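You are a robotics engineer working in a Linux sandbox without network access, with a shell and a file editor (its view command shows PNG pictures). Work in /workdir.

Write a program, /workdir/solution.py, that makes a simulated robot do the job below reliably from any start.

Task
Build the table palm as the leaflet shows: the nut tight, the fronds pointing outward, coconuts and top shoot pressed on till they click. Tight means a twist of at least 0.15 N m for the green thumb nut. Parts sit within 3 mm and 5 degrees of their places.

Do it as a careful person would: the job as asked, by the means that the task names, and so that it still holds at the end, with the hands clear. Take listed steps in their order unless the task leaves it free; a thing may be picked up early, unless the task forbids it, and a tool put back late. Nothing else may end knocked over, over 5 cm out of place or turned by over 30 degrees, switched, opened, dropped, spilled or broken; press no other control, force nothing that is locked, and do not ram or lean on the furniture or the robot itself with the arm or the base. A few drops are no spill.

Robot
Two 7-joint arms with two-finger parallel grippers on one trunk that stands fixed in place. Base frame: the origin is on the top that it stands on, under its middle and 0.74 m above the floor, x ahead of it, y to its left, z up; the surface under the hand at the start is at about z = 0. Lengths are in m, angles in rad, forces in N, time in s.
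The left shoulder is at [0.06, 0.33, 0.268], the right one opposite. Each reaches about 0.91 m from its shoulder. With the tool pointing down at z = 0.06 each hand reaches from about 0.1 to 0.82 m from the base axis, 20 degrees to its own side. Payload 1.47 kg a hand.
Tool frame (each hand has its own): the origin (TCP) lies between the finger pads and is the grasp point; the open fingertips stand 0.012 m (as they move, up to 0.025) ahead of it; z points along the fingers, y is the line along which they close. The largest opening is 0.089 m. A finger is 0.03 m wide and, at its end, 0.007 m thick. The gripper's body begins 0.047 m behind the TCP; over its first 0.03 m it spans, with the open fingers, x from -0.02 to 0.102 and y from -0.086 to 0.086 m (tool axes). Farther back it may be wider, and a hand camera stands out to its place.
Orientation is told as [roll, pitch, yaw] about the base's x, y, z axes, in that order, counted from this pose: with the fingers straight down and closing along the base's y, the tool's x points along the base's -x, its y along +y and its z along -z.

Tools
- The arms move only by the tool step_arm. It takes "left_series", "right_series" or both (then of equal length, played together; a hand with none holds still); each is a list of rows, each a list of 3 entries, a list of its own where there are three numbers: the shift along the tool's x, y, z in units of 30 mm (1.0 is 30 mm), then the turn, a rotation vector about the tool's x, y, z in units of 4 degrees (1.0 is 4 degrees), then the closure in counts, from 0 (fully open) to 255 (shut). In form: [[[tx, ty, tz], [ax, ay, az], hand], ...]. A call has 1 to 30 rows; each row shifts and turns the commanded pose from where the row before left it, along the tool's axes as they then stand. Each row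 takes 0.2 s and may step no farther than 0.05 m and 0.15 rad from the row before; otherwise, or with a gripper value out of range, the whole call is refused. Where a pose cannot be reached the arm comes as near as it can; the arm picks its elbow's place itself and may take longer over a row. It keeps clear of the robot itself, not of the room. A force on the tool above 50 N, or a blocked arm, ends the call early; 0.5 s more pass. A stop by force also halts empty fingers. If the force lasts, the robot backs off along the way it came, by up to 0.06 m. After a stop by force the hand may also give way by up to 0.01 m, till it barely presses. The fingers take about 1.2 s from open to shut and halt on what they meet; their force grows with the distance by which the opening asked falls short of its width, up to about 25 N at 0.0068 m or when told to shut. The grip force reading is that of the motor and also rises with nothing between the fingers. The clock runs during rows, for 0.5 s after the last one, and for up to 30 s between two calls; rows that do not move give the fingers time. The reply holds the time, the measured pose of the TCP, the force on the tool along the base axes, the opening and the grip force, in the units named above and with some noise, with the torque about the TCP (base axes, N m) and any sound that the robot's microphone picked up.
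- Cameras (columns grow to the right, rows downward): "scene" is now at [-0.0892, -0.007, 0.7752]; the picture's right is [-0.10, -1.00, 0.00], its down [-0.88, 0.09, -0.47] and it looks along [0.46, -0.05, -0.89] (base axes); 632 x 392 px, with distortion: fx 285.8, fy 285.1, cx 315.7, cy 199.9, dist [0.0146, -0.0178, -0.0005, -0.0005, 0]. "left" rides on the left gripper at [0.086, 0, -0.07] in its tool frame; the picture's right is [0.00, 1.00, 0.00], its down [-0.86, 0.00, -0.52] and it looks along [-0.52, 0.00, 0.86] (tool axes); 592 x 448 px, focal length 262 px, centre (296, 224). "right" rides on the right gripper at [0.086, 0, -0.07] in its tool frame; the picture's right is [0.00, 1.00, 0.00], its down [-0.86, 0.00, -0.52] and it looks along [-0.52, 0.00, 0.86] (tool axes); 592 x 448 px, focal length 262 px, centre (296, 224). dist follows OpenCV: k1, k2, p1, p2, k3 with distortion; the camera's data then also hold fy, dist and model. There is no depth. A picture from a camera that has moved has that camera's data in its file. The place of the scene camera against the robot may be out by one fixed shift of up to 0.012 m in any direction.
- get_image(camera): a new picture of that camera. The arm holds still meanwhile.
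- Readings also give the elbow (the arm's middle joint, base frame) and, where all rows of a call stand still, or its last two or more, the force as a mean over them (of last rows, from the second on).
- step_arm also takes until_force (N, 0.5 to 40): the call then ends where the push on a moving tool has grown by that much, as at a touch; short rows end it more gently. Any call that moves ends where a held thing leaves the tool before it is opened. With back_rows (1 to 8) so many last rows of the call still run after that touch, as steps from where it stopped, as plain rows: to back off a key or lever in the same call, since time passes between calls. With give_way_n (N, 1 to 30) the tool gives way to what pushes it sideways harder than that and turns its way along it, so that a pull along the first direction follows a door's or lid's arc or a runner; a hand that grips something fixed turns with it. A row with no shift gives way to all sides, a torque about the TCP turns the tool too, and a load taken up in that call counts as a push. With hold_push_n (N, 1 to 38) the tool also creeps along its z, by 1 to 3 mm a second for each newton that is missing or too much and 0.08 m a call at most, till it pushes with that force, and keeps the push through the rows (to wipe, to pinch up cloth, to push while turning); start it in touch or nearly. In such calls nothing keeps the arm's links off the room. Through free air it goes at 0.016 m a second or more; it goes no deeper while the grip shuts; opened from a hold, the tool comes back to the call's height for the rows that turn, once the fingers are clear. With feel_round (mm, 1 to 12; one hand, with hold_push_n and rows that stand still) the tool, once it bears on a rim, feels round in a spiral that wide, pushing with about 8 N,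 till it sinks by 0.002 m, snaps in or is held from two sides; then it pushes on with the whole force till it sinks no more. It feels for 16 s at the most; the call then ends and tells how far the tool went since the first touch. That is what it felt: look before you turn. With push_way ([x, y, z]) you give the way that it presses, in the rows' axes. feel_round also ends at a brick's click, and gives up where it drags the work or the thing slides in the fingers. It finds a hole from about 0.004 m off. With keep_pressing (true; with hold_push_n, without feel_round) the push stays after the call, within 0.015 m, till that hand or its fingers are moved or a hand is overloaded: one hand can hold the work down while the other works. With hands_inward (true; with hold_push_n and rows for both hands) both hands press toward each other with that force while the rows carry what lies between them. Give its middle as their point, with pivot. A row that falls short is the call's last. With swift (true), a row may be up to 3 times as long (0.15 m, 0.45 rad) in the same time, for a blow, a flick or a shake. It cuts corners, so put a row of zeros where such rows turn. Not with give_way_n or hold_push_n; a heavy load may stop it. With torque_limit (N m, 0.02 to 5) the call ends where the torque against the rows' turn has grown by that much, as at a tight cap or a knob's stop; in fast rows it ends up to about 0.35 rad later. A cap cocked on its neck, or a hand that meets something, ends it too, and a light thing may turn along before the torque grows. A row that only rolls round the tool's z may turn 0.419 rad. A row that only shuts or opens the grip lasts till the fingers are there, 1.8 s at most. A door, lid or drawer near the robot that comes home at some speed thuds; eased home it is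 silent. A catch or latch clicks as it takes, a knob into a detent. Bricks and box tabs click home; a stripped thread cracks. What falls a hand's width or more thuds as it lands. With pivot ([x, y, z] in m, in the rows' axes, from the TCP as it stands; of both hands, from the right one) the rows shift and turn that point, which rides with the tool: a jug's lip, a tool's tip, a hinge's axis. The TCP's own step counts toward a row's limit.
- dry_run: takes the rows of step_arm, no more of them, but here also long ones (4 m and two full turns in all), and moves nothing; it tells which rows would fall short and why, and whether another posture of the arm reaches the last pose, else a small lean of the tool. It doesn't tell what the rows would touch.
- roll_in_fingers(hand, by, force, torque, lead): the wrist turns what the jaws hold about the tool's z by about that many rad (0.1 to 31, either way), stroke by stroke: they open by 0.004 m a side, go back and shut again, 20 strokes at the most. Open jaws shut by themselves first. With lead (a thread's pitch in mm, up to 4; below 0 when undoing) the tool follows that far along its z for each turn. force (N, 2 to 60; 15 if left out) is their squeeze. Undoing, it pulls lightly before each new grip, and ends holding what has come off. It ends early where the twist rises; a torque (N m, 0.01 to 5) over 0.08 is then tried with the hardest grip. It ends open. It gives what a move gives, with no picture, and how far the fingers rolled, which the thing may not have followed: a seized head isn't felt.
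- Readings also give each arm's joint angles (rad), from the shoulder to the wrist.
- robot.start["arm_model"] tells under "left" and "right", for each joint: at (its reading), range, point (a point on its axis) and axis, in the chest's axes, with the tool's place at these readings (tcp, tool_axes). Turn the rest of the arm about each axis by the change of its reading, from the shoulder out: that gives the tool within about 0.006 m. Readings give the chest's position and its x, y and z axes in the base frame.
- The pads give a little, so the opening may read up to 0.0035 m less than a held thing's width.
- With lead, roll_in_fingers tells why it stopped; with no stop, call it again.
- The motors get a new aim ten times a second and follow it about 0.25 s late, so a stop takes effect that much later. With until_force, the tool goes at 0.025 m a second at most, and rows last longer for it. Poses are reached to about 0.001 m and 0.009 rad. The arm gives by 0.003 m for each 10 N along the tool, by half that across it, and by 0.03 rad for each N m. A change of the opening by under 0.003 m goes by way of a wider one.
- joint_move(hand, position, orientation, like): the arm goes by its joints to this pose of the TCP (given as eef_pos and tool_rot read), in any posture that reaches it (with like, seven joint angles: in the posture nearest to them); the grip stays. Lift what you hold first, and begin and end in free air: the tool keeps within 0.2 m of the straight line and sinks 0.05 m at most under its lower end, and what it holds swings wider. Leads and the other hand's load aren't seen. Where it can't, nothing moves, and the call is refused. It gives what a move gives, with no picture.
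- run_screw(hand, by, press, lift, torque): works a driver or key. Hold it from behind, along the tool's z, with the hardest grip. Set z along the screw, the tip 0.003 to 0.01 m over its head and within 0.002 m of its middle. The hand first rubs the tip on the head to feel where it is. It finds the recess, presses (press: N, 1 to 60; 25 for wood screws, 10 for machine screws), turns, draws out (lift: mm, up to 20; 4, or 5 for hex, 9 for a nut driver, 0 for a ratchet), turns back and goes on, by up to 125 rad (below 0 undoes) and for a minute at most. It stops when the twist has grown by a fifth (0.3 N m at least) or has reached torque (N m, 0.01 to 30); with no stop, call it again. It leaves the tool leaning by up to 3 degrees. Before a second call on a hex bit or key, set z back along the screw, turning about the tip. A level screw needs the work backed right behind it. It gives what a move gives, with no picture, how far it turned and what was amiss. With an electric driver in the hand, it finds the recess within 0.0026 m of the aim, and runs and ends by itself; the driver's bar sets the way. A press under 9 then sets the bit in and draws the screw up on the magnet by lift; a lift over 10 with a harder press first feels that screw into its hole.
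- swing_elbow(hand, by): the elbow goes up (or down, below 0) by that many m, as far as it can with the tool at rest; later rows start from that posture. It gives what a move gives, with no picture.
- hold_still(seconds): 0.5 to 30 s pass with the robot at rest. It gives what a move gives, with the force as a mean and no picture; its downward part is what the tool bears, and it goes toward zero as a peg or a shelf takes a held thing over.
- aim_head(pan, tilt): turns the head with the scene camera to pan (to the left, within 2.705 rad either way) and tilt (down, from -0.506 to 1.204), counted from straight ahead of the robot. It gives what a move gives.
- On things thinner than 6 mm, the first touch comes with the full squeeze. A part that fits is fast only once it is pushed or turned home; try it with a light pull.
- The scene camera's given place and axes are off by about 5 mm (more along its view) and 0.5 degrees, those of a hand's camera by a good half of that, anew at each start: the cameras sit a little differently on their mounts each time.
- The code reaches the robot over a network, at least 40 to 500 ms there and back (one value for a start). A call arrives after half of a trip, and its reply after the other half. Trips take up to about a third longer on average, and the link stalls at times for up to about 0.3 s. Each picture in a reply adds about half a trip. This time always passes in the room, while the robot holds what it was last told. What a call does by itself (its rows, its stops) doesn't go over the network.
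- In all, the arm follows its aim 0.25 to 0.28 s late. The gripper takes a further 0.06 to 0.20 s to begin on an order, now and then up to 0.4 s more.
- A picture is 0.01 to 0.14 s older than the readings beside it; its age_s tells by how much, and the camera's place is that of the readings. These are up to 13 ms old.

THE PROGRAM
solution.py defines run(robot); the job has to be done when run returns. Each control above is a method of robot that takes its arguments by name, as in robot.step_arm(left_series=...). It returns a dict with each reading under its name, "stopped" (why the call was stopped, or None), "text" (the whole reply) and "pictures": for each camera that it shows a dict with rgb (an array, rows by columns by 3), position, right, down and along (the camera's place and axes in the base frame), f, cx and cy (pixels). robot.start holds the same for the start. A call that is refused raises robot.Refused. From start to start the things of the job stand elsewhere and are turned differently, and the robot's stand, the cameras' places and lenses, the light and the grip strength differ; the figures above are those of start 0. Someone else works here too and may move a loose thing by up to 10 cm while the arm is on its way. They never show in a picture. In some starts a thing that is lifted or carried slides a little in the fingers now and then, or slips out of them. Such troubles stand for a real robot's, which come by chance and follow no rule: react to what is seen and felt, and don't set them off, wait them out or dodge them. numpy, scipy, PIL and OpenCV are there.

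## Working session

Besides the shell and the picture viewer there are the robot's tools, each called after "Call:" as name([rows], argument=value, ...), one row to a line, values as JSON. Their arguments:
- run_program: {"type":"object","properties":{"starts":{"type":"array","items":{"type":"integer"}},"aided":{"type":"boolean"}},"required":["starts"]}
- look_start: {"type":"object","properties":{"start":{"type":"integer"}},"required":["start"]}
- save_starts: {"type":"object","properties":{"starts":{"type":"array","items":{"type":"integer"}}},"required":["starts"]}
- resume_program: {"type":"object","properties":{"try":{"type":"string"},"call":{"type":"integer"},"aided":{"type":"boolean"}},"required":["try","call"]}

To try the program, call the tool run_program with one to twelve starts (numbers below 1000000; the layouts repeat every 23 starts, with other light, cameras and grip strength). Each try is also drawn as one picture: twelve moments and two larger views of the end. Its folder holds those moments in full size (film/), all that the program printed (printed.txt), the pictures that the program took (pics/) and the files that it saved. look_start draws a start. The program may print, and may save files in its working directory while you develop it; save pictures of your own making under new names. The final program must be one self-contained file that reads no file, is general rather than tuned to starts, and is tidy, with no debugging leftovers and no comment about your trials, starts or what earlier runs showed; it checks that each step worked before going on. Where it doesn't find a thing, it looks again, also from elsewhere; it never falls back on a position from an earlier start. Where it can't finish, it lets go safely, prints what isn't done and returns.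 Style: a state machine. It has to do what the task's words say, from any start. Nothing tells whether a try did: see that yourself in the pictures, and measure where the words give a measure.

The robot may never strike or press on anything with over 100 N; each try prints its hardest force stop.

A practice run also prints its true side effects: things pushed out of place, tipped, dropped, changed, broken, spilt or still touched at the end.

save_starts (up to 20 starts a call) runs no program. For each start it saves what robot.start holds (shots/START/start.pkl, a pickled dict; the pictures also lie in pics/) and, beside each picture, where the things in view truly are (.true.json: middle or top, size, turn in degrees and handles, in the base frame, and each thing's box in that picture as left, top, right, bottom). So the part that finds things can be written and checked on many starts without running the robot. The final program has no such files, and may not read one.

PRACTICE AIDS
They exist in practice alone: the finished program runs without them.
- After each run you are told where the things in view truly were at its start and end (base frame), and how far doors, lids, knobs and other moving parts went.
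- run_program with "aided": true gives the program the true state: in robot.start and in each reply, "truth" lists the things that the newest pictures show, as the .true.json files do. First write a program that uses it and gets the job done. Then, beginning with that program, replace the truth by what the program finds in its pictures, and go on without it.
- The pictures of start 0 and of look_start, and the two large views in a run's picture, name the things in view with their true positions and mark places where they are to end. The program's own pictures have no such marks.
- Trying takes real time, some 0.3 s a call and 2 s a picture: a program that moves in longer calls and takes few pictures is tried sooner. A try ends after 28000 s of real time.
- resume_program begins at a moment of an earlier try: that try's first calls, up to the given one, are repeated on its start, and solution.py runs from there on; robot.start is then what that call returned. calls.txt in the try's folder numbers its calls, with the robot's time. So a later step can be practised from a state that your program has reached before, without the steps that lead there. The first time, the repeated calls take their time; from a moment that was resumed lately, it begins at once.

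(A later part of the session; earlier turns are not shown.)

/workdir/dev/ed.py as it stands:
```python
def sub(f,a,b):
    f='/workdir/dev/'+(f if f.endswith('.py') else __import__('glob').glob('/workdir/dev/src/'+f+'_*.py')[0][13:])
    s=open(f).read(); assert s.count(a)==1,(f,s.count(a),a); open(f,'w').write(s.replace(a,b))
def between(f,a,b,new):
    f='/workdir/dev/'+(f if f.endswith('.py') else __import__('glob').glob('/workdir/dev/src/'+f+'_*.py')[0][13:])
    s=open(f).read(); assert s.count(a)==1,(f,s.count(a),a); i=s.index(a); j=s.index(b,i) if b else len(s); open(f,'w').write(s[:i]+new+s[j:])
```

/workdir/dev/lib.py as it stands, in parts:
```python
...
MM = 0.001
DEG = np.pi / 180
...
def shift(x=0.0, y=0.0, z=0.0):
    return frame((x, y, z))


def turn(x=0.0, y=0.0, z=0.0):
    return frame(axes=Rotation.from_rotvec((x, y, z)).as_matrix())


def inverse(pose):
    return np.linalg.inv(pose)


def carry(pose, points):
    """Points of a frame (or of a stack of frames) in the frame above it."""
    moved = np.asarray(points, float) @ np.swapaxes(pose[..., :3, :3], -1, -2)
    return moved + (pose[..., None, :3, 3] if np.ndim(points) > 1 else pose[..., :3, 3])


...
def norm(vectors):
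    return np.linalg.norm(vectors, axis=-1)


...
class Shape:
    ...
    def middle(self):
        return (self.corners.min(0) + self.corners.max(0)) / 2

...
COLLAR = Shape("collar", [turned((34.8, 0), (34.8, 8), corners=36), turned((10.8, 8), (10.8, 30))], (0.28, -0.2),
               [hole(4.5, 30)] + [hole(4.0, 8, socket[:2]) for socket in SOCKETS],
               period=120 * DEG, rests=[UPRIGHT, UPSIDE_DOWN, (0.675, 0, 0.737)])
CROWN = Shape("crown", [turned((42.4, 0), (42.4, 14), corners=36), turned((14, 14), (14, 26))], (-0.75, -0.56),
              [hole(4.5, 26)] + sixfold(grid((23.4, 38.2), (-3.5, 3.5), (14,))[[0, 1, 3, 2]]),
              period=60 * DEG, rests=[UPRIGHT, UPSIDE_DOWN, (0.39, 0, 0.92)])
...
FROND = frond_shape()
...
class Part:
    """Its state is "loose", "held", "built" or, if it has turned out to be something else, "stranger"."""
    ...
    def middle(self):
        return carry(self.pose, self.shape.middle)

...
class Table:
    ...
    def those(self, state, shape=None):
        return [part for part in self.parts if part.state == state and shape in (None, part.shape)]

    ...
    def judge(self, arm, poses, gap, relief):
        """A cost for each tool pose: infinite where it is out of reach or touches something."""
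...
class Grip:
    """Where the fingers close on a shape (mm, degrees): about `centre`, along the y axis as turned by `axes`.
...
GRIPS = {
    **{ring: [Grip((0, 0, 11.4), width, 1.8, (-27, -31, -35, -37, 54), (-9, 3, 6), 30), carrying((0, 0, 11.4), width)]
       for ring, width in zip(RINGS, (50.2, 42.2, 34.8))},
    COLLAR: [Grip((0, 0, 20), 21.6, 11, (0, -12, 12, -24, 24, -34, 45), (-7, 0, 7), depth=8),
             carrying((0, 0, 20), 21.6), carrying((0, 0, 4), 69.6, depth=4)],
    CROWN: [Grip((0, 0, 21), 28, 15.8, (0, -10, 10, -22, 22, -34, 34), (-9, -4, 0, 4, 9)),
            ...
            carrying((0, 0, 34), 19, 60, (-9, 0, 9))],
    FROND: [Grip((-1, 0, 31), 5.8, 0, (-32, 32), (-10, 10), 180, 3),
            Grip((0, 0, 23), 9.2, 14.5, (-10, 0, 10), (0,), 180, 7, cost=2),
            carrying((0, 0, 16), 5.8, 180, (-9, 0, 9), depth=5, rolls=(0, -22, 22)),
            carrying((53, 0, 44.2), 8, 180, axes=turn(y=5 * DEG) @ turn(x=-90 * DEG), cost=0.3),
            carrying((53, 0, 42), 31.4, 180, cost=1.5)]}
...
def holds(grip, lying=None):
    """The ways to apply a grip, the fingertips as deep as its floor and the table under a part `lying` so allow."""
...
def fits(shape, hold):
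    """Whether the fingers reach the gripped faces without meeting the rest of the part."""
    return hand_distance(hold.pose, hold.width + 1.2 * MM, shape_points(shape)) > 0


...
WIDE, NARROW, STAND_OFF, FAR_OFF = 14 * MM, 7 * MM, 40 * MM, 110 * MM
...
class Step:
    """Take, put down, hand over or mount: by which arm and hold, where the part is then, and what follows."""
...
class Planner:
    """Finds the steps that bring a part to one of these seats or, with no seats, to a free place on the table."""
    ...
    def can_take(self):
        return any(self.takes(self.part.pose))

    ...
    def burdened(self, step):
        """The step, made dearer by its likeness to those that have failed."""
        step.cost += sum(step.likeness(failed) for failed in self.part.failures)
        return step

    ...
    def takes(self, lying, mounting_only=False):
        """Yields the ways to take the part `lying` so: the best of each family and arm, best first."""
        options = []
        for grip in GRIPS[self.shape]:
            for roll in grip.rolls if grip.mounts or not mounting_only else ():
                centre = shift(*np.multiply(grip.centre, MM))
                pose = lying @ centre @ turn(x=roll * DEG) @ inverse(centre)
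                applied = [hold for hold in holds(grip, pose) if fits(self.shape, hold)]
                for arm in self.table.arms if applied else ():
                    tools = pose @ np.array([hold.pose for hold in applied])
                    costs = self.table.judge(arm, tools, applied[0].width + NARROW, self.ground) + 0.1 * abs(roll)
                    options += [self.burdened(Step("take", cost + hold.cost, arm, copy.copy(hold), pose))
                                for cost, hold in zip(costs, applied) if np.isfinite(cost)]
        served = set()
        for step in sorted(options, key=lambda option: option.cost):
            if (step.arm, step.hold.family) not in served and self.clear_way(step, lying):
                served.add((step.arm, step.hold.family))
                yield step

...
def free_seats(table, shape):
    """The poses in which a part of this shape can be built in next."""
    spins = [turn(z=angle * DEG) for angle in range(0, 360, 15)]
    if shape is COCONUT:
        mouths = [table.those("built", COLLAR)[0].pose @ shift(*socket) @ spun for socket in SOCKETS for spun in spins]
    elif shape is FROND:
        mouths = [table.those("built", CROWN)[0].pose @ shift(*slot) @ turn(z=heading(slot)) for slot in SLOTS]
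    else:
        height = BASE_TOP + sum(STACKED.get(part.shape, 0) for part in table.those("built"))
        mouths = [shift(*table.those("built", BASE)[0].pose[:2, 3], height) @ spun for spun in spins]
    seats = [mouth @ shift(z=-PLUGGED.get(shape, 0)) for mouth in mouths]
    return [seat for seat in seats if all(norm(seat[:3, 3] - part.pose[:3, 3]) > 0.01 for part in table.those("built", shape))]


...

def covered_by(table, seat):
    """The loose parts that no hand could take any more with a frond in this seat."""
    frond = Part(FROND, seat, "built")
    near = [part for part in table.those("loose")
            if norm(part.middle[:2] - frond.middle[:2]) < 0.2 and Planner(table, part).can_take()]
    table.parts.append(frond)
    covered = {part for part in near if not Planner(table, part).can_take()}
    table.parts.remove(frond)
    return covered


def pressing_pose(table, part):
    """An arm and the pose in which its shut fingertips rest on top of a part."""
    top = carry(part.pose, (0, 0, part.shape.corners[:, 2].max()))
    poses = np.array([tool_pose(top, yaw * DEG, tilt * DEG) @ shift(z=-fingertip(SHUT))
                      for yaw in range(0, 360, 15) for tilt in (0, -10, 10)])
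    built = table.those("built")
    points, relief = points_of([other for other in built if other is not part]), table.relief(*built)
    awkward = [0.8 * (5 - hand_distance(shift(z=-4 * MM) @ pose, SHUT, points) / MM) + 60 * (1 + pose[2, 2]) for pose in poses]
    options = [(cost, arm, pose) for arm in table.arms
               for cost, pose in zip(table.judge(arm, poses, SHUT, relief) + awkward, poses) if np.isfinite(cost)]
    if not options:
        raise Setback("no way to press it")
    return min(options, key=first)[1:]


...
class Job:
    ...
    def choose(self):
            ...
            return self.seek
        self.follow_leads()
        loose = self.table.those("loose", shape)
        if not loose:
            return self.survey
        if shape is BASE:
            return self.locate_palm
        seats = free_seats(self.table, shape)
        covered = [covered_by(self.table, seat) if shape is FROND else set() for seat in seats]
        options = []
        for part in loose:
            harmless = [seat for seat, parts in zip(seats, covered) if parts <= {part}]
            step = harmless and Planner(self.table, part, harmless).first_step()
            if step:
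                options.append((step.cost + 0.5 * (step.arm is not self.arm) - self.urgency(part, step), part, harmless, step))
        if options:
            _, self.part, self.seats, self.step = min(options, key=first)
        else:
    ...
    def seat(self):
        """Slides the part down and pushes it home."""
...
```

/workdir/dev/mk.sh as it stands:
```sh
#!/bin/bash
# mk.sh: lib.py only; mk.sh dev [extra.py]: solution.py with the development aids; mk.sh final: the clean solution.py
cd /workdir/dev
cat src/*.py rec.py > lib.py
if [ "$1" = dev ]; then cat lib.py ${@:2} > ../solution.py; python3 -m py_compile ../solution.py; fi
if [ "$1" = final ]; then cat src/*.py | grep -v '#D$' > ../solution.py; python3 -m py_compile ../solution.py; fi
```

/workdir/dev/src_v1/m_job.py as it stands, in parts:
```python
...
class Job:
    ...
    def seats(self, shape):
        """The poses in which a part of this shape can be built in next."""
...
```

```bash
cd /workdir/dev; cat > e5.py <<'EOF'
from ed import *
sub('j','''Grip((-1, 0, 31), 5.8, 0, (-32, 32), (-10, 10), 180, 3),''','''Grip((-1, 0, 31), 5.8, 0, (-32, 32), (-10, 10), 180, 3, rolls=(0, -16, 16)),''')
sub('j','''@ turn(x=-90 * DEG), cost=0.3),''','''@ turn(x=-90 * DEG), cost=0.3, rolls=(0, -20, 20)),''')
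between('j','''        options = []
        for grip in GRIPS[self.shape]:''','''        served = set()''','''        options, plugged = [], lying[2, 2] > np.cos(6 * DEG)
        for grip in GRIPS[self.shape]:
            for roll in grip.rolls if grip.mounts or not mounting_only else ():
                centre = shift(*np.multiply(grip.centre, MM))
                pose = lying @ centre @ turn(x=roll * DEG) @ inverse(centre)
                if roll and (plugged or carry(pose, self.shape.corners)[:, 2].min() < -5 * MM):
                    continue
                applied = [hold for hold in holds(grip, pose) if fits(self.shape, hold)]
                for arm in self.table.arms if applied else ():
                    tools = pose @ np.array([hold.pose for hold in applied])
                    costs = self.table.judge(arm, tools, applied[0].width + NARROW, self.ground)
                    costs += (0.3 if grip.mounts else 0.1) * abs(roll)
                    options += [self.burdened(Step("take", cost + hold.cost, arm, copy.copy(hold), pose))
                                for cost, hold in zip(costs, applied) if np.isfinite(cost)]
''')
between('l','''def covered_by(table, seat):''','''def pressing_pose(''','''def covered_by(table, shape, seat):
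    """The loose parts that no hand could take any more with a part of this shape in this seat."""
    cover = Part(shape, seat, "built")
    near = [part for part in table.those("loose")
            if norm(part.middle[:2] - cover.middle[:2]) < 0.2 and Planner(table, part).can_take()]
    table.parts.append(cover)
    covered = {part for part in near if not Planner(table, part).can_take()}
    table.parts.remove(cover)
    return covered


''')
sub('m','''        covered = [covered_by(self.table, seat) if shape is FROND else set() for seat in seats]
''','''        if shape is FROND:
            covered = [covered_by(self.table, shape, seat) for seat in seats]
        else:
            covered = [covered_by(self.table, shape, seats[0]) if shape in (COLLAR, CROWN) else set()] * len(seats)
''')
EOF
python3 e5.py; ./mk.sh; export OMP_NUM_THREADS=1 OPENBLAS_NUM_THREADS=1; (timeout 560 python3 t26.py 49 46 60 68 70 74 75 76 78 > /tmp/a.txt & timeout 560 python3 t26.py 56 48 50 54 80 81 82 84 85 86 > /tmp/b.txt; wait); cat /tmp/a.txt /tmp/b.txt
```

```text
49 38s finish fr t:l4.1 d0/0 p:l1.2 d0/0 t67 1s | fr t:r5.5 d0/0 h:l3.9 a-32/10 m:l1.6 a-32/10 t66 7s | fr t:l3.5 a32/-10 m:l1.8 a32/-10 t11 3s | fr t:l3.5 a32/-10 m:l1.8 a32/-10 t11 1s | fr t:l4.0 b0/0 m:l1.9 b0/0 t11 0s | fr t:l4.4 a32/-10 m:l2.3 a32/-10 t11 0s
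46 41s finish fr t:r7.7 c-180/0 h:l5.4 a-32/10 m:l1.6 a-32/10 t156 4s | fr t:r3.9 b0/0 m:r1.9 b0/0 t1 2s | fr t:r4.0 b0/0 m:r2.0 b0/0 t2 1s | fr t:l3.7 a-32/10 m:l2.3 a-32/10 t12 1s
60 33s finish fr t:l6.5 d0/0 h:r4.1 a32/-10 m:r1.7 a32/-10 t67 4s
68 60s finish fr t:l6.9 c-15/9 p:l5.1 c-15/9 t11 10s | fr t:l7.6 c165/0 h:r6.1 a32/-10 m:r1.8 a32/-10 t156 5s | fr t:l5.2 b0/0 m:l3.0 b0/0 t11 2s | fr t:l7.2 b0/0 m:l3.9 b0/0 t1 1s
70 39s finish fr t:l4.1 b0/0 m:l1.9 b0/0 t11 6s | fr t:r4.1 b0/0 m:r1.5 b0/0 t3 2s | fr t:l4.6 b0/0 m:l2.1 b0/0 t11 0s
74 40s finish nu t:l1.7 b-30/0 p:l1.1 b-30/0 t0 1s | fr t:r3.8 b0/0 m:r1.6 b0/0 t11 3s | fr t:r9.9 a-32/10 m:r1.6 a-32/10 t11 0s
75 46s finish fr t:l3.8 a-32/10 m:l2.0 a-32/10 t0 4s | fr t:r4.6 b0/0 m:r2.5 b0/0 t2 3s | fr t:r6.2 b0/0 m:r4.1 b0/0 t1 2s | fr t:r6.3 b0/0 m:r3.7 b0/0 t11 1s
76 46s finish fr t:r5.6 b0/0 m:r3.5 b0/0 t4 1s
78 43s finish fr t:r7.7 a-32/10 m:r1.7 a-32/10 t11 0s
56 42s finish fr t:l5.5 b0/0 m:l1.7 b0/0 t11 3s | fr t:l4.0 b0/0 m:l1.9 b0/0 t11 1s | fr t:l7.8 a-32/10 m:l1.7 a-32/10 t12 0s | to t:r3.3 b-90/-9 h:l2.3 a0/0 m:l0.0 a0/0 t85 4s
48 40s finish fr t:l3.9 b0/0 m:l1.9 b0/0 t11 3s | fr t:l5.1 b0/0 m:l3.0 b0/0 t1 3s | fr t:l6.0 b0/0 m:l3.9 b0/0 t1 2s | fr t:l8.9 a-32/10 m:l2.1 a-32/10 t11 1s
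50 32s finish fr t:l4.6 c15/-9 p:l3.4 c15/-9 t11 5s | fr t:l4.0 b0/0 m:l1.6 b0/0 t12 4s | fr t:l5.1 b0/0 m:l3.0 b0/0 t1 0s
54 42s finish co t:l9.8 b120/0 p:l6.3 b120/0 t131 8s | co t:r5.2 b-75/0 p:r4.0 b-75/0 t90 4s | fr t:r4.0 b0/0 m:r2.0 b0/0 t3 1s | fr t:r4.1 b0/0 m:r2.0 b0/0 t1 1s
80 33s finish fr t:l4.0 b0/0 m:l1.7 b0/0 t12 4s | fr t:l3.8 a-32/10 m:l2.9 a-32/10 t11 2s | fr t:l4.4 a-32/10 m:l2.9 a-32/10 t10 1s | fr t:l8.3 a-32/10 m:l1.6 a-32/10 t10 1s
81 45s finish fr t:r5.7 b0/0 m:r3.6 b0/0 t11 2s | fr t:r5.9 b0/0 m:r3.7 b0/0 t11 1s
82 38s finish me t:r5.4 a54/-9 m:r1.7 a54/-9 t0 1s | nu t:l2.5 b-30/0 p:l1.9 b-30/0 t0 1s | fr t:l4.7 b0/0 m:l2.5 b0/0 t0 3s | fr t:l5.0 a-32/10 m:l2.9 a-32/10 t13 2s | fr t:l5.4 b0/0 m:l3.3 b0/0 t10 1s | fr t:l13.6 a32/-10 m:l5.1 a32/-10 t15 1s
84 36s finish co t:l3.5 a-30/7 m:l1.7 a-30/7 t0 1s | fr t:l3.7 a32/-10 m:l2.8 a32/-10 t11 2s | fr t:l4.3 a-32/10 m:l3.4 a-32/10 t2 1s
85 34s finish nu t:r1.3 b-15/0 p:r1.0 b-15/0 t0 1s | fr t:r3.7 b0/0 m:r1.7 b0/0 t0 1s | fr t:r4.0 b0/0 m:r1.9 b0/0 t2 0s | fr t:r4.9 b0/0 m:r1.9 b0/0 t11 0s
86 42s finish fr t:r6.0 e30/0 p:r3.7 e30/0 t12 7s | fr t:r4.4 c15/0 p:r3.8 c15/0 t3 2s | fr t:l7.8 a-32/10 m:l1.7 a-32/10 t11 0s
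```

```bash
cd /workdir/dev; ./mk.sh dev; cp -r src src_024
```

```text
(no output)
```

Call:
run_program(starts=[117,118,120,121,122,125,126,127,128,130,131,132])

```text
start 117: the simulator could not run this start; take another

start 118: the simulator could not run this start; take another

start 120: the program ran to its end; ended at 355 s after 122 calls; force stops 0; side effects: none; picture: runs/024_start120/film.png
truly, at the start (base frame, m): large trunk ring middle [0.363, -0.075, 0.008], turned -82.0 degrees; large trunk ring middle [0.286, -0.067, 0.008], turned -155.0 degrees; medium trunk ring middle [0.45, 0.011, 0.008], turned -172.0 degrees; medium trunk ring middle [0.208, -0.054, 0.008], turned -52.0 degrees; small trunk ring middle [0.112, -0.159, 0.008], turned 109.0 degrees; small trunk ring middle [0.182, -0.17, 0.008], turned 16.0 degrees; coconut collar middle [0.407, -0.295, 0.015], turned -173.0 degrees; palm crown middle [0.23, -0.26, 0.013], turned -90.0 degrees; palm frond middle [0.126, 0.214, 0.016], turned -174.0 degrees; palm frond middle [0.42, 0.189, 0.016], turned 170.0 degrees; palm frond middle [0.31, 0.333, 0.029], turned 90.0 degrees; palm frond middle [0.169, 0.11, 0.016], turned 59.0 degrees; palm frond middle [0.397, 0.418, 0.016], turned 66.0 degrees; palm frond middle [0.526, 0.416, 0.016], turned -140.0 degrees; small coconut middle [0.444, 0.105, 0.014], turned -162.0 degrees; small coconut middle [0.146, 0.003, 0.014], turned 63.0 degrees
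truly, at the end (base frame, m): large trunk ring middle [0.276, -0.078, 0.008], turned -83.0 degrees; large trunk ring middle [0.32, 0.07, 0.032], turned -166.0 degrees; medium trunk ring middle [0.45, 0.011, 0.008], turned -172.0 degrees; medium trunk ring middle [0.208, -0.054, 0.008], turned -52.0 degrees; small trunk ring middle [0.112, -0.159, 0.008], turned 109.0 degrees; small trunk ring middle [0.182, -0.17, 0.008], turned 16.0 degrees; coconut collar middle [0.407, -0.295, 0.015], turned -173.0 degrees; palm crown middle [0.23, -0.26, 0.013], turned -90.0 degrees; palm frond middle [0.126, 0.214, 0.016], turned -174.0 degrees; palm frond middle [0.42, 0.189, 0.016], turned 170.0 degrees; palm frond middle [0.31, 0.333, 0.029], turned 90.0 degrees; palm frond middle [0.169, 0.11, 0.016], turned 59.0 degrees; palm frond middle [0.397, 0.418, 0.016], turned 66.0 degrees; palm frond middle [0.526, 0.416, 0.016], turned -140.0 degrees; small coconut middle [0.444, 0.105, 0.014], turned -162.0 degrees; small coconut middle [0.146, 0.003, 0.014], turned 63.0 degrees
Not done: 1 large ring not built in, 2 medium ring not built in, 2 small ring not built in, 1 collar not built in, 3 coconut not built in, 1 crown not built in, 1 nut not built in, 6 frond not built in, 1 top shoot not built in, nut not tight. Troubles: ['locate: matmul: Input operand 1 does not have enough dimensions (has 0, gufunc core with signature (n?,k),(k,m?)->(n?,m?) requires 1)', 'locate: matmul: Input operand 1 does not have enough dimensions (has 0, gufunc core with signature (n?,k),(k,m?)->(n?,m?) requires 1)']

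start 121: the simulator could not run this start; take another

start 122: the simulator could not run this start; take another

start 125: the simulator could not run this start; take another

start 126: the program ran to its end; ended at 529 s after 211 calls; force stops 0; side effects: none; picture: runs/024_start126/film.png
truly, at the start (base frame, m): large trunk ring middle [0.363, 0.298, 0.008], turned -180.0 degrees; large trunk ring middle [0.091, 0.096, 0.008], turned 48.0 degrees; medium trunk ring middle [0.342, -0.029, 0.008], turned 94.0 degrees; medium trunk ring middle [0.526, -0.193, 0.008], turned -21.0 degrees; small trunk ring middle [0.034, -0.098, 0.008], turned 136.0 degrees; small trunk ring middle [0.096, -0.148, 0.008], turned 144.0 degrees; coconut collar middle [0.366, -0.225, 0.015], turned 42.0 degrees; palm crown middle [0.236, -0.174, 0.013], turned -88.0 degrees; palm frond middle [0.265, 0.459, 0.024], turned -92.0 degrees; palm frond middle [0.251, 0.024, 0.016], turned -142.0 degrees; palm frond middle [0.177, 0.223, 0.016], turned 120.0 degrees; palm frond middle [0.341, 0.501, 0.016], turned 79.0 degrees; palm frond middle [0.406, 0.52, 0.016], turned 91.0 degrees; small coconut middle [0.402, -0.103, 0.014], turned -52.0 degrees; small coconut middle [0.313, -0.129, 0.014], turned 25.0 degrees; small coconut middle [0.238, -0.088, 0.014], turned 11.0 degrees
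truly, at the end (base frame, m): large trunk ring middle [0.32, 0.17, 0.032], turned -151.0 degrees; large trunk ring middle [0.321, 0.17, 0.048], turned 30.0 degrees; medium trunk ring middle [0.391, 0.024, 0.008], turned 86.0 degrees; medium trunk ring middle [0.32, 0.171, 0.064], turned -42.0 degrees; small trunk ring middle [0.034, -0.098, 0.008], turned 136.0 degrees; small trunk ring middle [0.096, -0.148, 0.008], turned 144.0 degrees; coconut collar middle [0.366, -0.225, 0.015], turned 42.0 degrees; palm crown middle [0.236, -0.174, 0.013], turned -88.0 degrees; palm frond middle [0.265, 0.459, 0.024], turned -92.0 degrees; palm frond middle [0.251, 0.024, 0.016], turned -142.0 degrees; palm frond middle [0.177, 0.223, 0.016], turned 120.0 degrees; palm frond middle [0.341, 0.501, 0.016], turned 79.0 degrees; palm frond middle [0.406, 0.52, 0.016], turned 91.0 degrees; small coconut middle [0.402, -0.103, 0.014], turned -52.0 degrees; small coconut middle [0.313, -0.129, 0.014], turned 25.0 degrees; small coconut middle [0.238, -0.088, 0.014], turned 11.0 degrees
Not done: 1 medium ring not built in, 2 small ring not built in, 1 collar not built in, 3 coconut not built in, 1 crown not built in, 1 nut not built in, 6 frond not built in, 1 top shoot not built in, nut not tight. Troubles: ['take: the medium ring is not as it was seen', 'locate: matmul: Input operand 1 does not have enough dimensions (has 0, gufunc core with signature (n?,k),(k,m?)->(n?,m?) requires 1)', 'locate: matmul: Input operand 1 does not have enough dimensions (has 0, gufunc core with signature (n?,k),(k,m?)->(n?,m?) requires 1)']

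start 127: the simulator could not run this start; take another

start 128: the simulator could not run this start; take another

start 130: the program ran to its end; ended at 1516 s after 739 calls; force stops 0; side effects: none; picture: runs/024_start130/film.png
truly, at the start (base frame, m): large trunk ring middle [0.199, 0.343, 0.008], turned -1.0 degrees; large trunk ring middle [0.395, 0.265, 0.008], turned -67.0 degrees; medium trunk ring middle [0.437, 0.558, 0.008], turned -20.0 degrees; medium trunk ring middle [0.275, 0.31, 0.008], turned 1.0 degrees; small trunk ring middle [0.259, 0.616, 0.008], turned 67.0 degrees; small trunk ring middle [0.294, 0.096, 0.008], turned 17.0 degrees; coconut collar middle [0.297, 0.188, 0.015], turned 142.0 degrees; palm crown middle [0.16, 0.099, 0.013], turned 177.0 degrees; palm frond middle [0.263, 0.724, 0.024], turned -118.0 degrees; palm frond middle [0.137, 0.778, 0.016], turned 137.0 degrees; palm frond middle [0.119, 0.486, 0.016], turned -63.0 degrees; palm frond middle [0.073, 0.623, 0.016], turned -91.0 degrees; palm frond middle [0.606, 0.77, 0.016], turned -1.0 degrees; palm frond middle [0.46, 0.733, 0.029], turned 90.0 degrees; small coconut middle [0.193, 0.243, 0.014], turned 69.0 degrees; small coconut middle [0.329, 0.589, 0.014], turned -173.0 degrees
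truly, at the end (base frame, m): large trunk ring middle [0.321, 0.47, 0.032], turned 30.0 degrees; large trunk ring middle [0.32, 0.47, 0.048], turned -14.0 degrees; medium trunk ring middle [0.321, 0.47, 0.064], turned -120.0 degrees; medium trunk ring middle [0.32, 0.47, 0.08], turned 90.0 degrees; coconut collar middle [0.32, 0.47, 0.135], turned -150.0 degrees; palm crown middle [0.32, 0.47, 0.163], turned -91.0 degrees; palm frond middle [0.25, 0.432, 0.173], turned -151.0 degrees; palm frond middle [0.389, 0.509, 0.173], turned 29.0 degrees; palm frond middle [0.252, 0.511, 0.173], turned 149.0 degrees; palm frond middle [0.321, 0.55, 0.173], turned 89.0 degrees; palm frond middle [0.388, 0.43, 0.173], turned -31.0 degrees; palm frond middle [0.319, 0.391, 0.173], turned -91.0 degrees; green thumb nut middle [0.32, 0.47, 0.186], turned 124.0 degrees; top shoot middle [0.32, 0.47, 0.211], turned -28.0 degrees; white treat box right lid wing middle [0.219, -0.668, 0.002], turned to 0.0 degrees (shut 90.0, open 0.0); white treat box lid flap middle [0.325, -0.776, 0.002], turned to 0.0 degrees (shut 90.0, open 0.0)
truly, parts that move: white treat box left lid wing turns from 90 (shut) to 0 (open) degrees: 0 at the start, 0 to 0 on the way, 0 at the end; white treat box lid turns from 90 (shut) to 0 (open) degrees: 0 at the start, 0 to 0 on the way, 0 at the end; white treat box lid flap turns from 90 (shut) to 0 (open) degrees: 0 at the start, 0 to 0 on the way, 0 at the end; white treat box left back ear turns from 90 (shut) to 0 (open) degrees: 0 at the start, 0 to 0 on the way, 0 at the end; white treat box right lid wing turns from 90 (shut) to 0 (open) degrees: 0 at the start, 0 to 0 on the way, 0 at the end; white treat box inner wall turns from 90 (shut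) to 0 (open) degrees: 0 at the start, 0 to 0 on the way, 0 at the end
The palm is built.

start 131: the simulator could not run this start; take another

start 132: the simulator could not run this start; take another
```

```bash
cd /workdir/dev; ls ../runs | grep ^024; for d in ../runs/024*; do echo $d $(ls $d | wc -l) $(tail -1 $d/log.txt 2>/dev/null | cut -c1-100); done; free -g; df -h /workdir | tail -1; du -sh /workdir/runs; grep -A14 -m1 "TROUBLE Value" ../runs/024_start120/log.txt | tail -8
```

```text
024_start117
024_start118
024_start120
024_start121
024_start122
024_start125
024_start126
024_start127
024_start128
024_start130
024_start131
024_start132
../runs/024_start117 5 #44 95.5 step_arm l n4 [0.5952, 0.4172, 0.38] F[0.2, -0.1, -0.2] M[-0.02, 0.03, -0.01] g0.0000/20
../runs/024_start118 5 #47 134.4 step_arm l n5 [0.6586, 0.3598, 0.3796] F[-0.2, 0.3, -0.4] M[-0.01, 0.02, 0.04] g0.0000/
../runs/024_start120 15
../runs/024_start121 5 #60 68.2 step_arm l n5 [0.2159, 0.7618, 0.401] F[0.4, 0.1, -0.7] M[0.01, -0.02, -0.02] g0.0000/22
../runs/024_start122 5 #60 76.2 step_arm l n5 [0.2172, 0.7616, 0.4003] F[0.2, -0.1, -0.5] M[0.0, 0.04, -0.02] g0.0002/22
../runs/024_start125 5 #60 62.4 step_arm l n5 [0.2166, 0.7636, 0.4007] F[0.3, 0.8, -0.6] M[0.05, 0.0, 0.05] g0.0000/21 r
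../runs/024_start126 23
../runs/024_start127 5 #60 61.4 step_arm l n5 [0.2191, 0.7621, 0.3996] F[-0.5, 0.0, 0.9] M[0.02, 0.02, 0.05] g0.0000/18
../runs/024_start128 6 == locate_palm call 60 cpu 254 17:50:40
../runs/024_start130 75 #739 1515.5 joint_move {'hand': 'left', 'position': [0.21699066489500796, 0.7633326058699919, 0.39
../runs/024_start131 5 #60 63.7 step_arm l n5 [0.217, 0.7611, 0.4002] F[0.6, 0.2, -0.3] M[0.02, 0.04, 0.03] g0.0000/23 r
../runs/024_start132 5 #60 64.9 step_arm l n5 [0.2175, 0.7596, 0.3991] F[-0.3, 0.2, 0.4] M[-0.03, 0.01, -0.03] g0.0000/1
               total        used        free      shared  buff/cache   available
Mem:               3           0           3           0           0           3
Swap:              0           0           0
/dev/vda        252G  7.8G   74G  10% /
6.3G	/workdir/runs
  File "solution.py", line 1349, in sighted_near
    fits = [refine(shape, shift(*way) @ pose, coarse, PROPPED, (4, 3, 2, 1.5))
                          ~~~~~~~~~~~~^~~~~~
ValueError: matmul: Input operand 1 does not have enough dimensions (has 0, gufunc core with signature (n?,k),(k,m?)->(n?,m?) requires 1)

== recover large ring  call 111 cpu 245 17:53:31
== choose large ring  call 111 cpu 245 17:53:31
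== locate large ring  call 111 cpu 247 17:53:32
```

View /workdir/runs/024_start130/film.png

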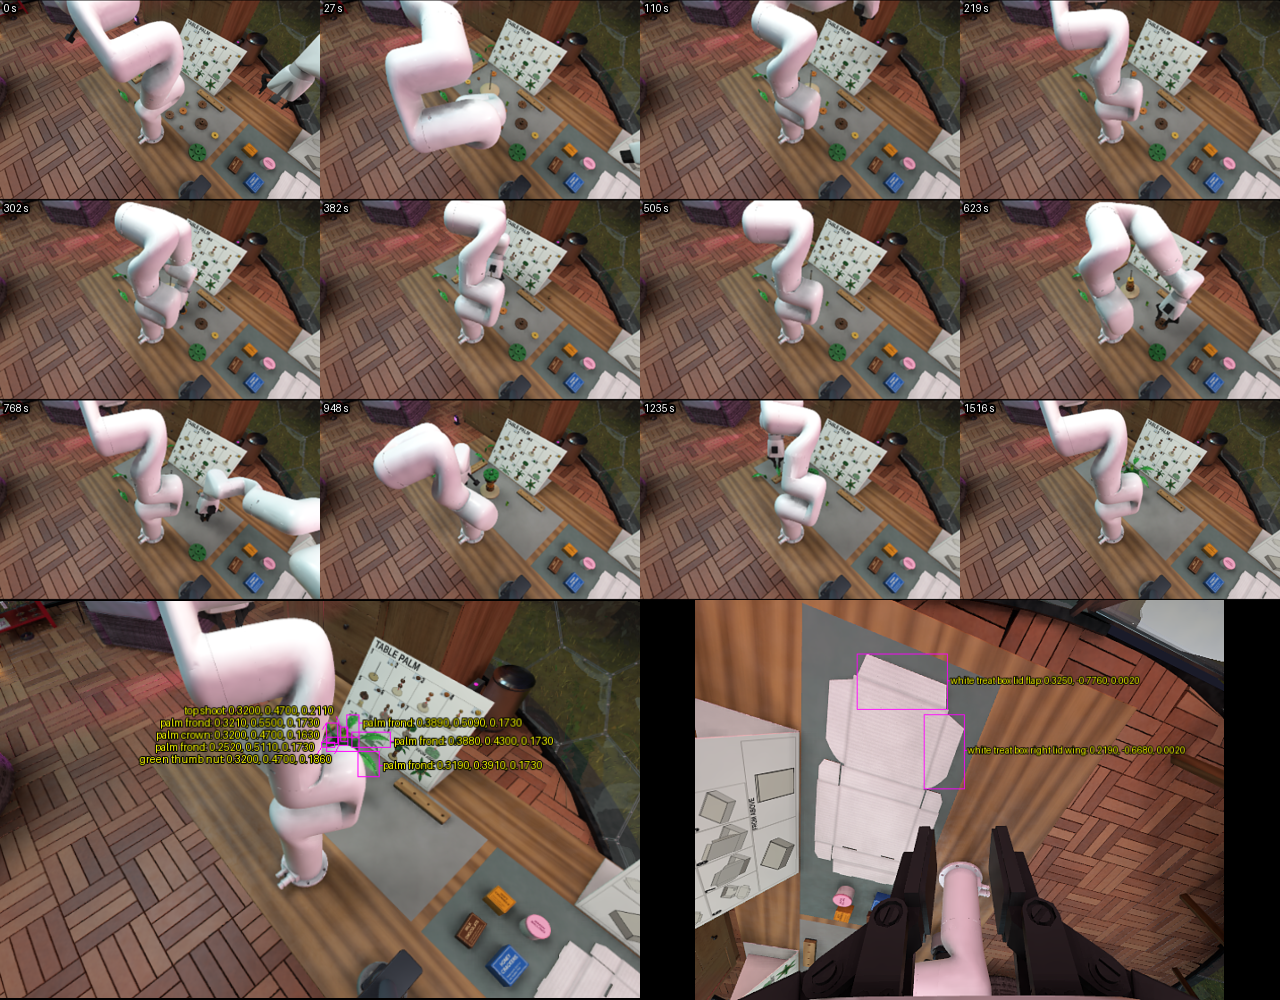

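```bash
cd /workdir/dev; rm -rf ../runs/024_start{117,118,121,122,125,127,128,131,132}; (nohup sh -c 'while true; do echo $(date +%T) $(free -m | sed -n 2p) ; sleep 20; done' > /tmp/mem.txt 2>&1 &)
```

```text
(no output)
```

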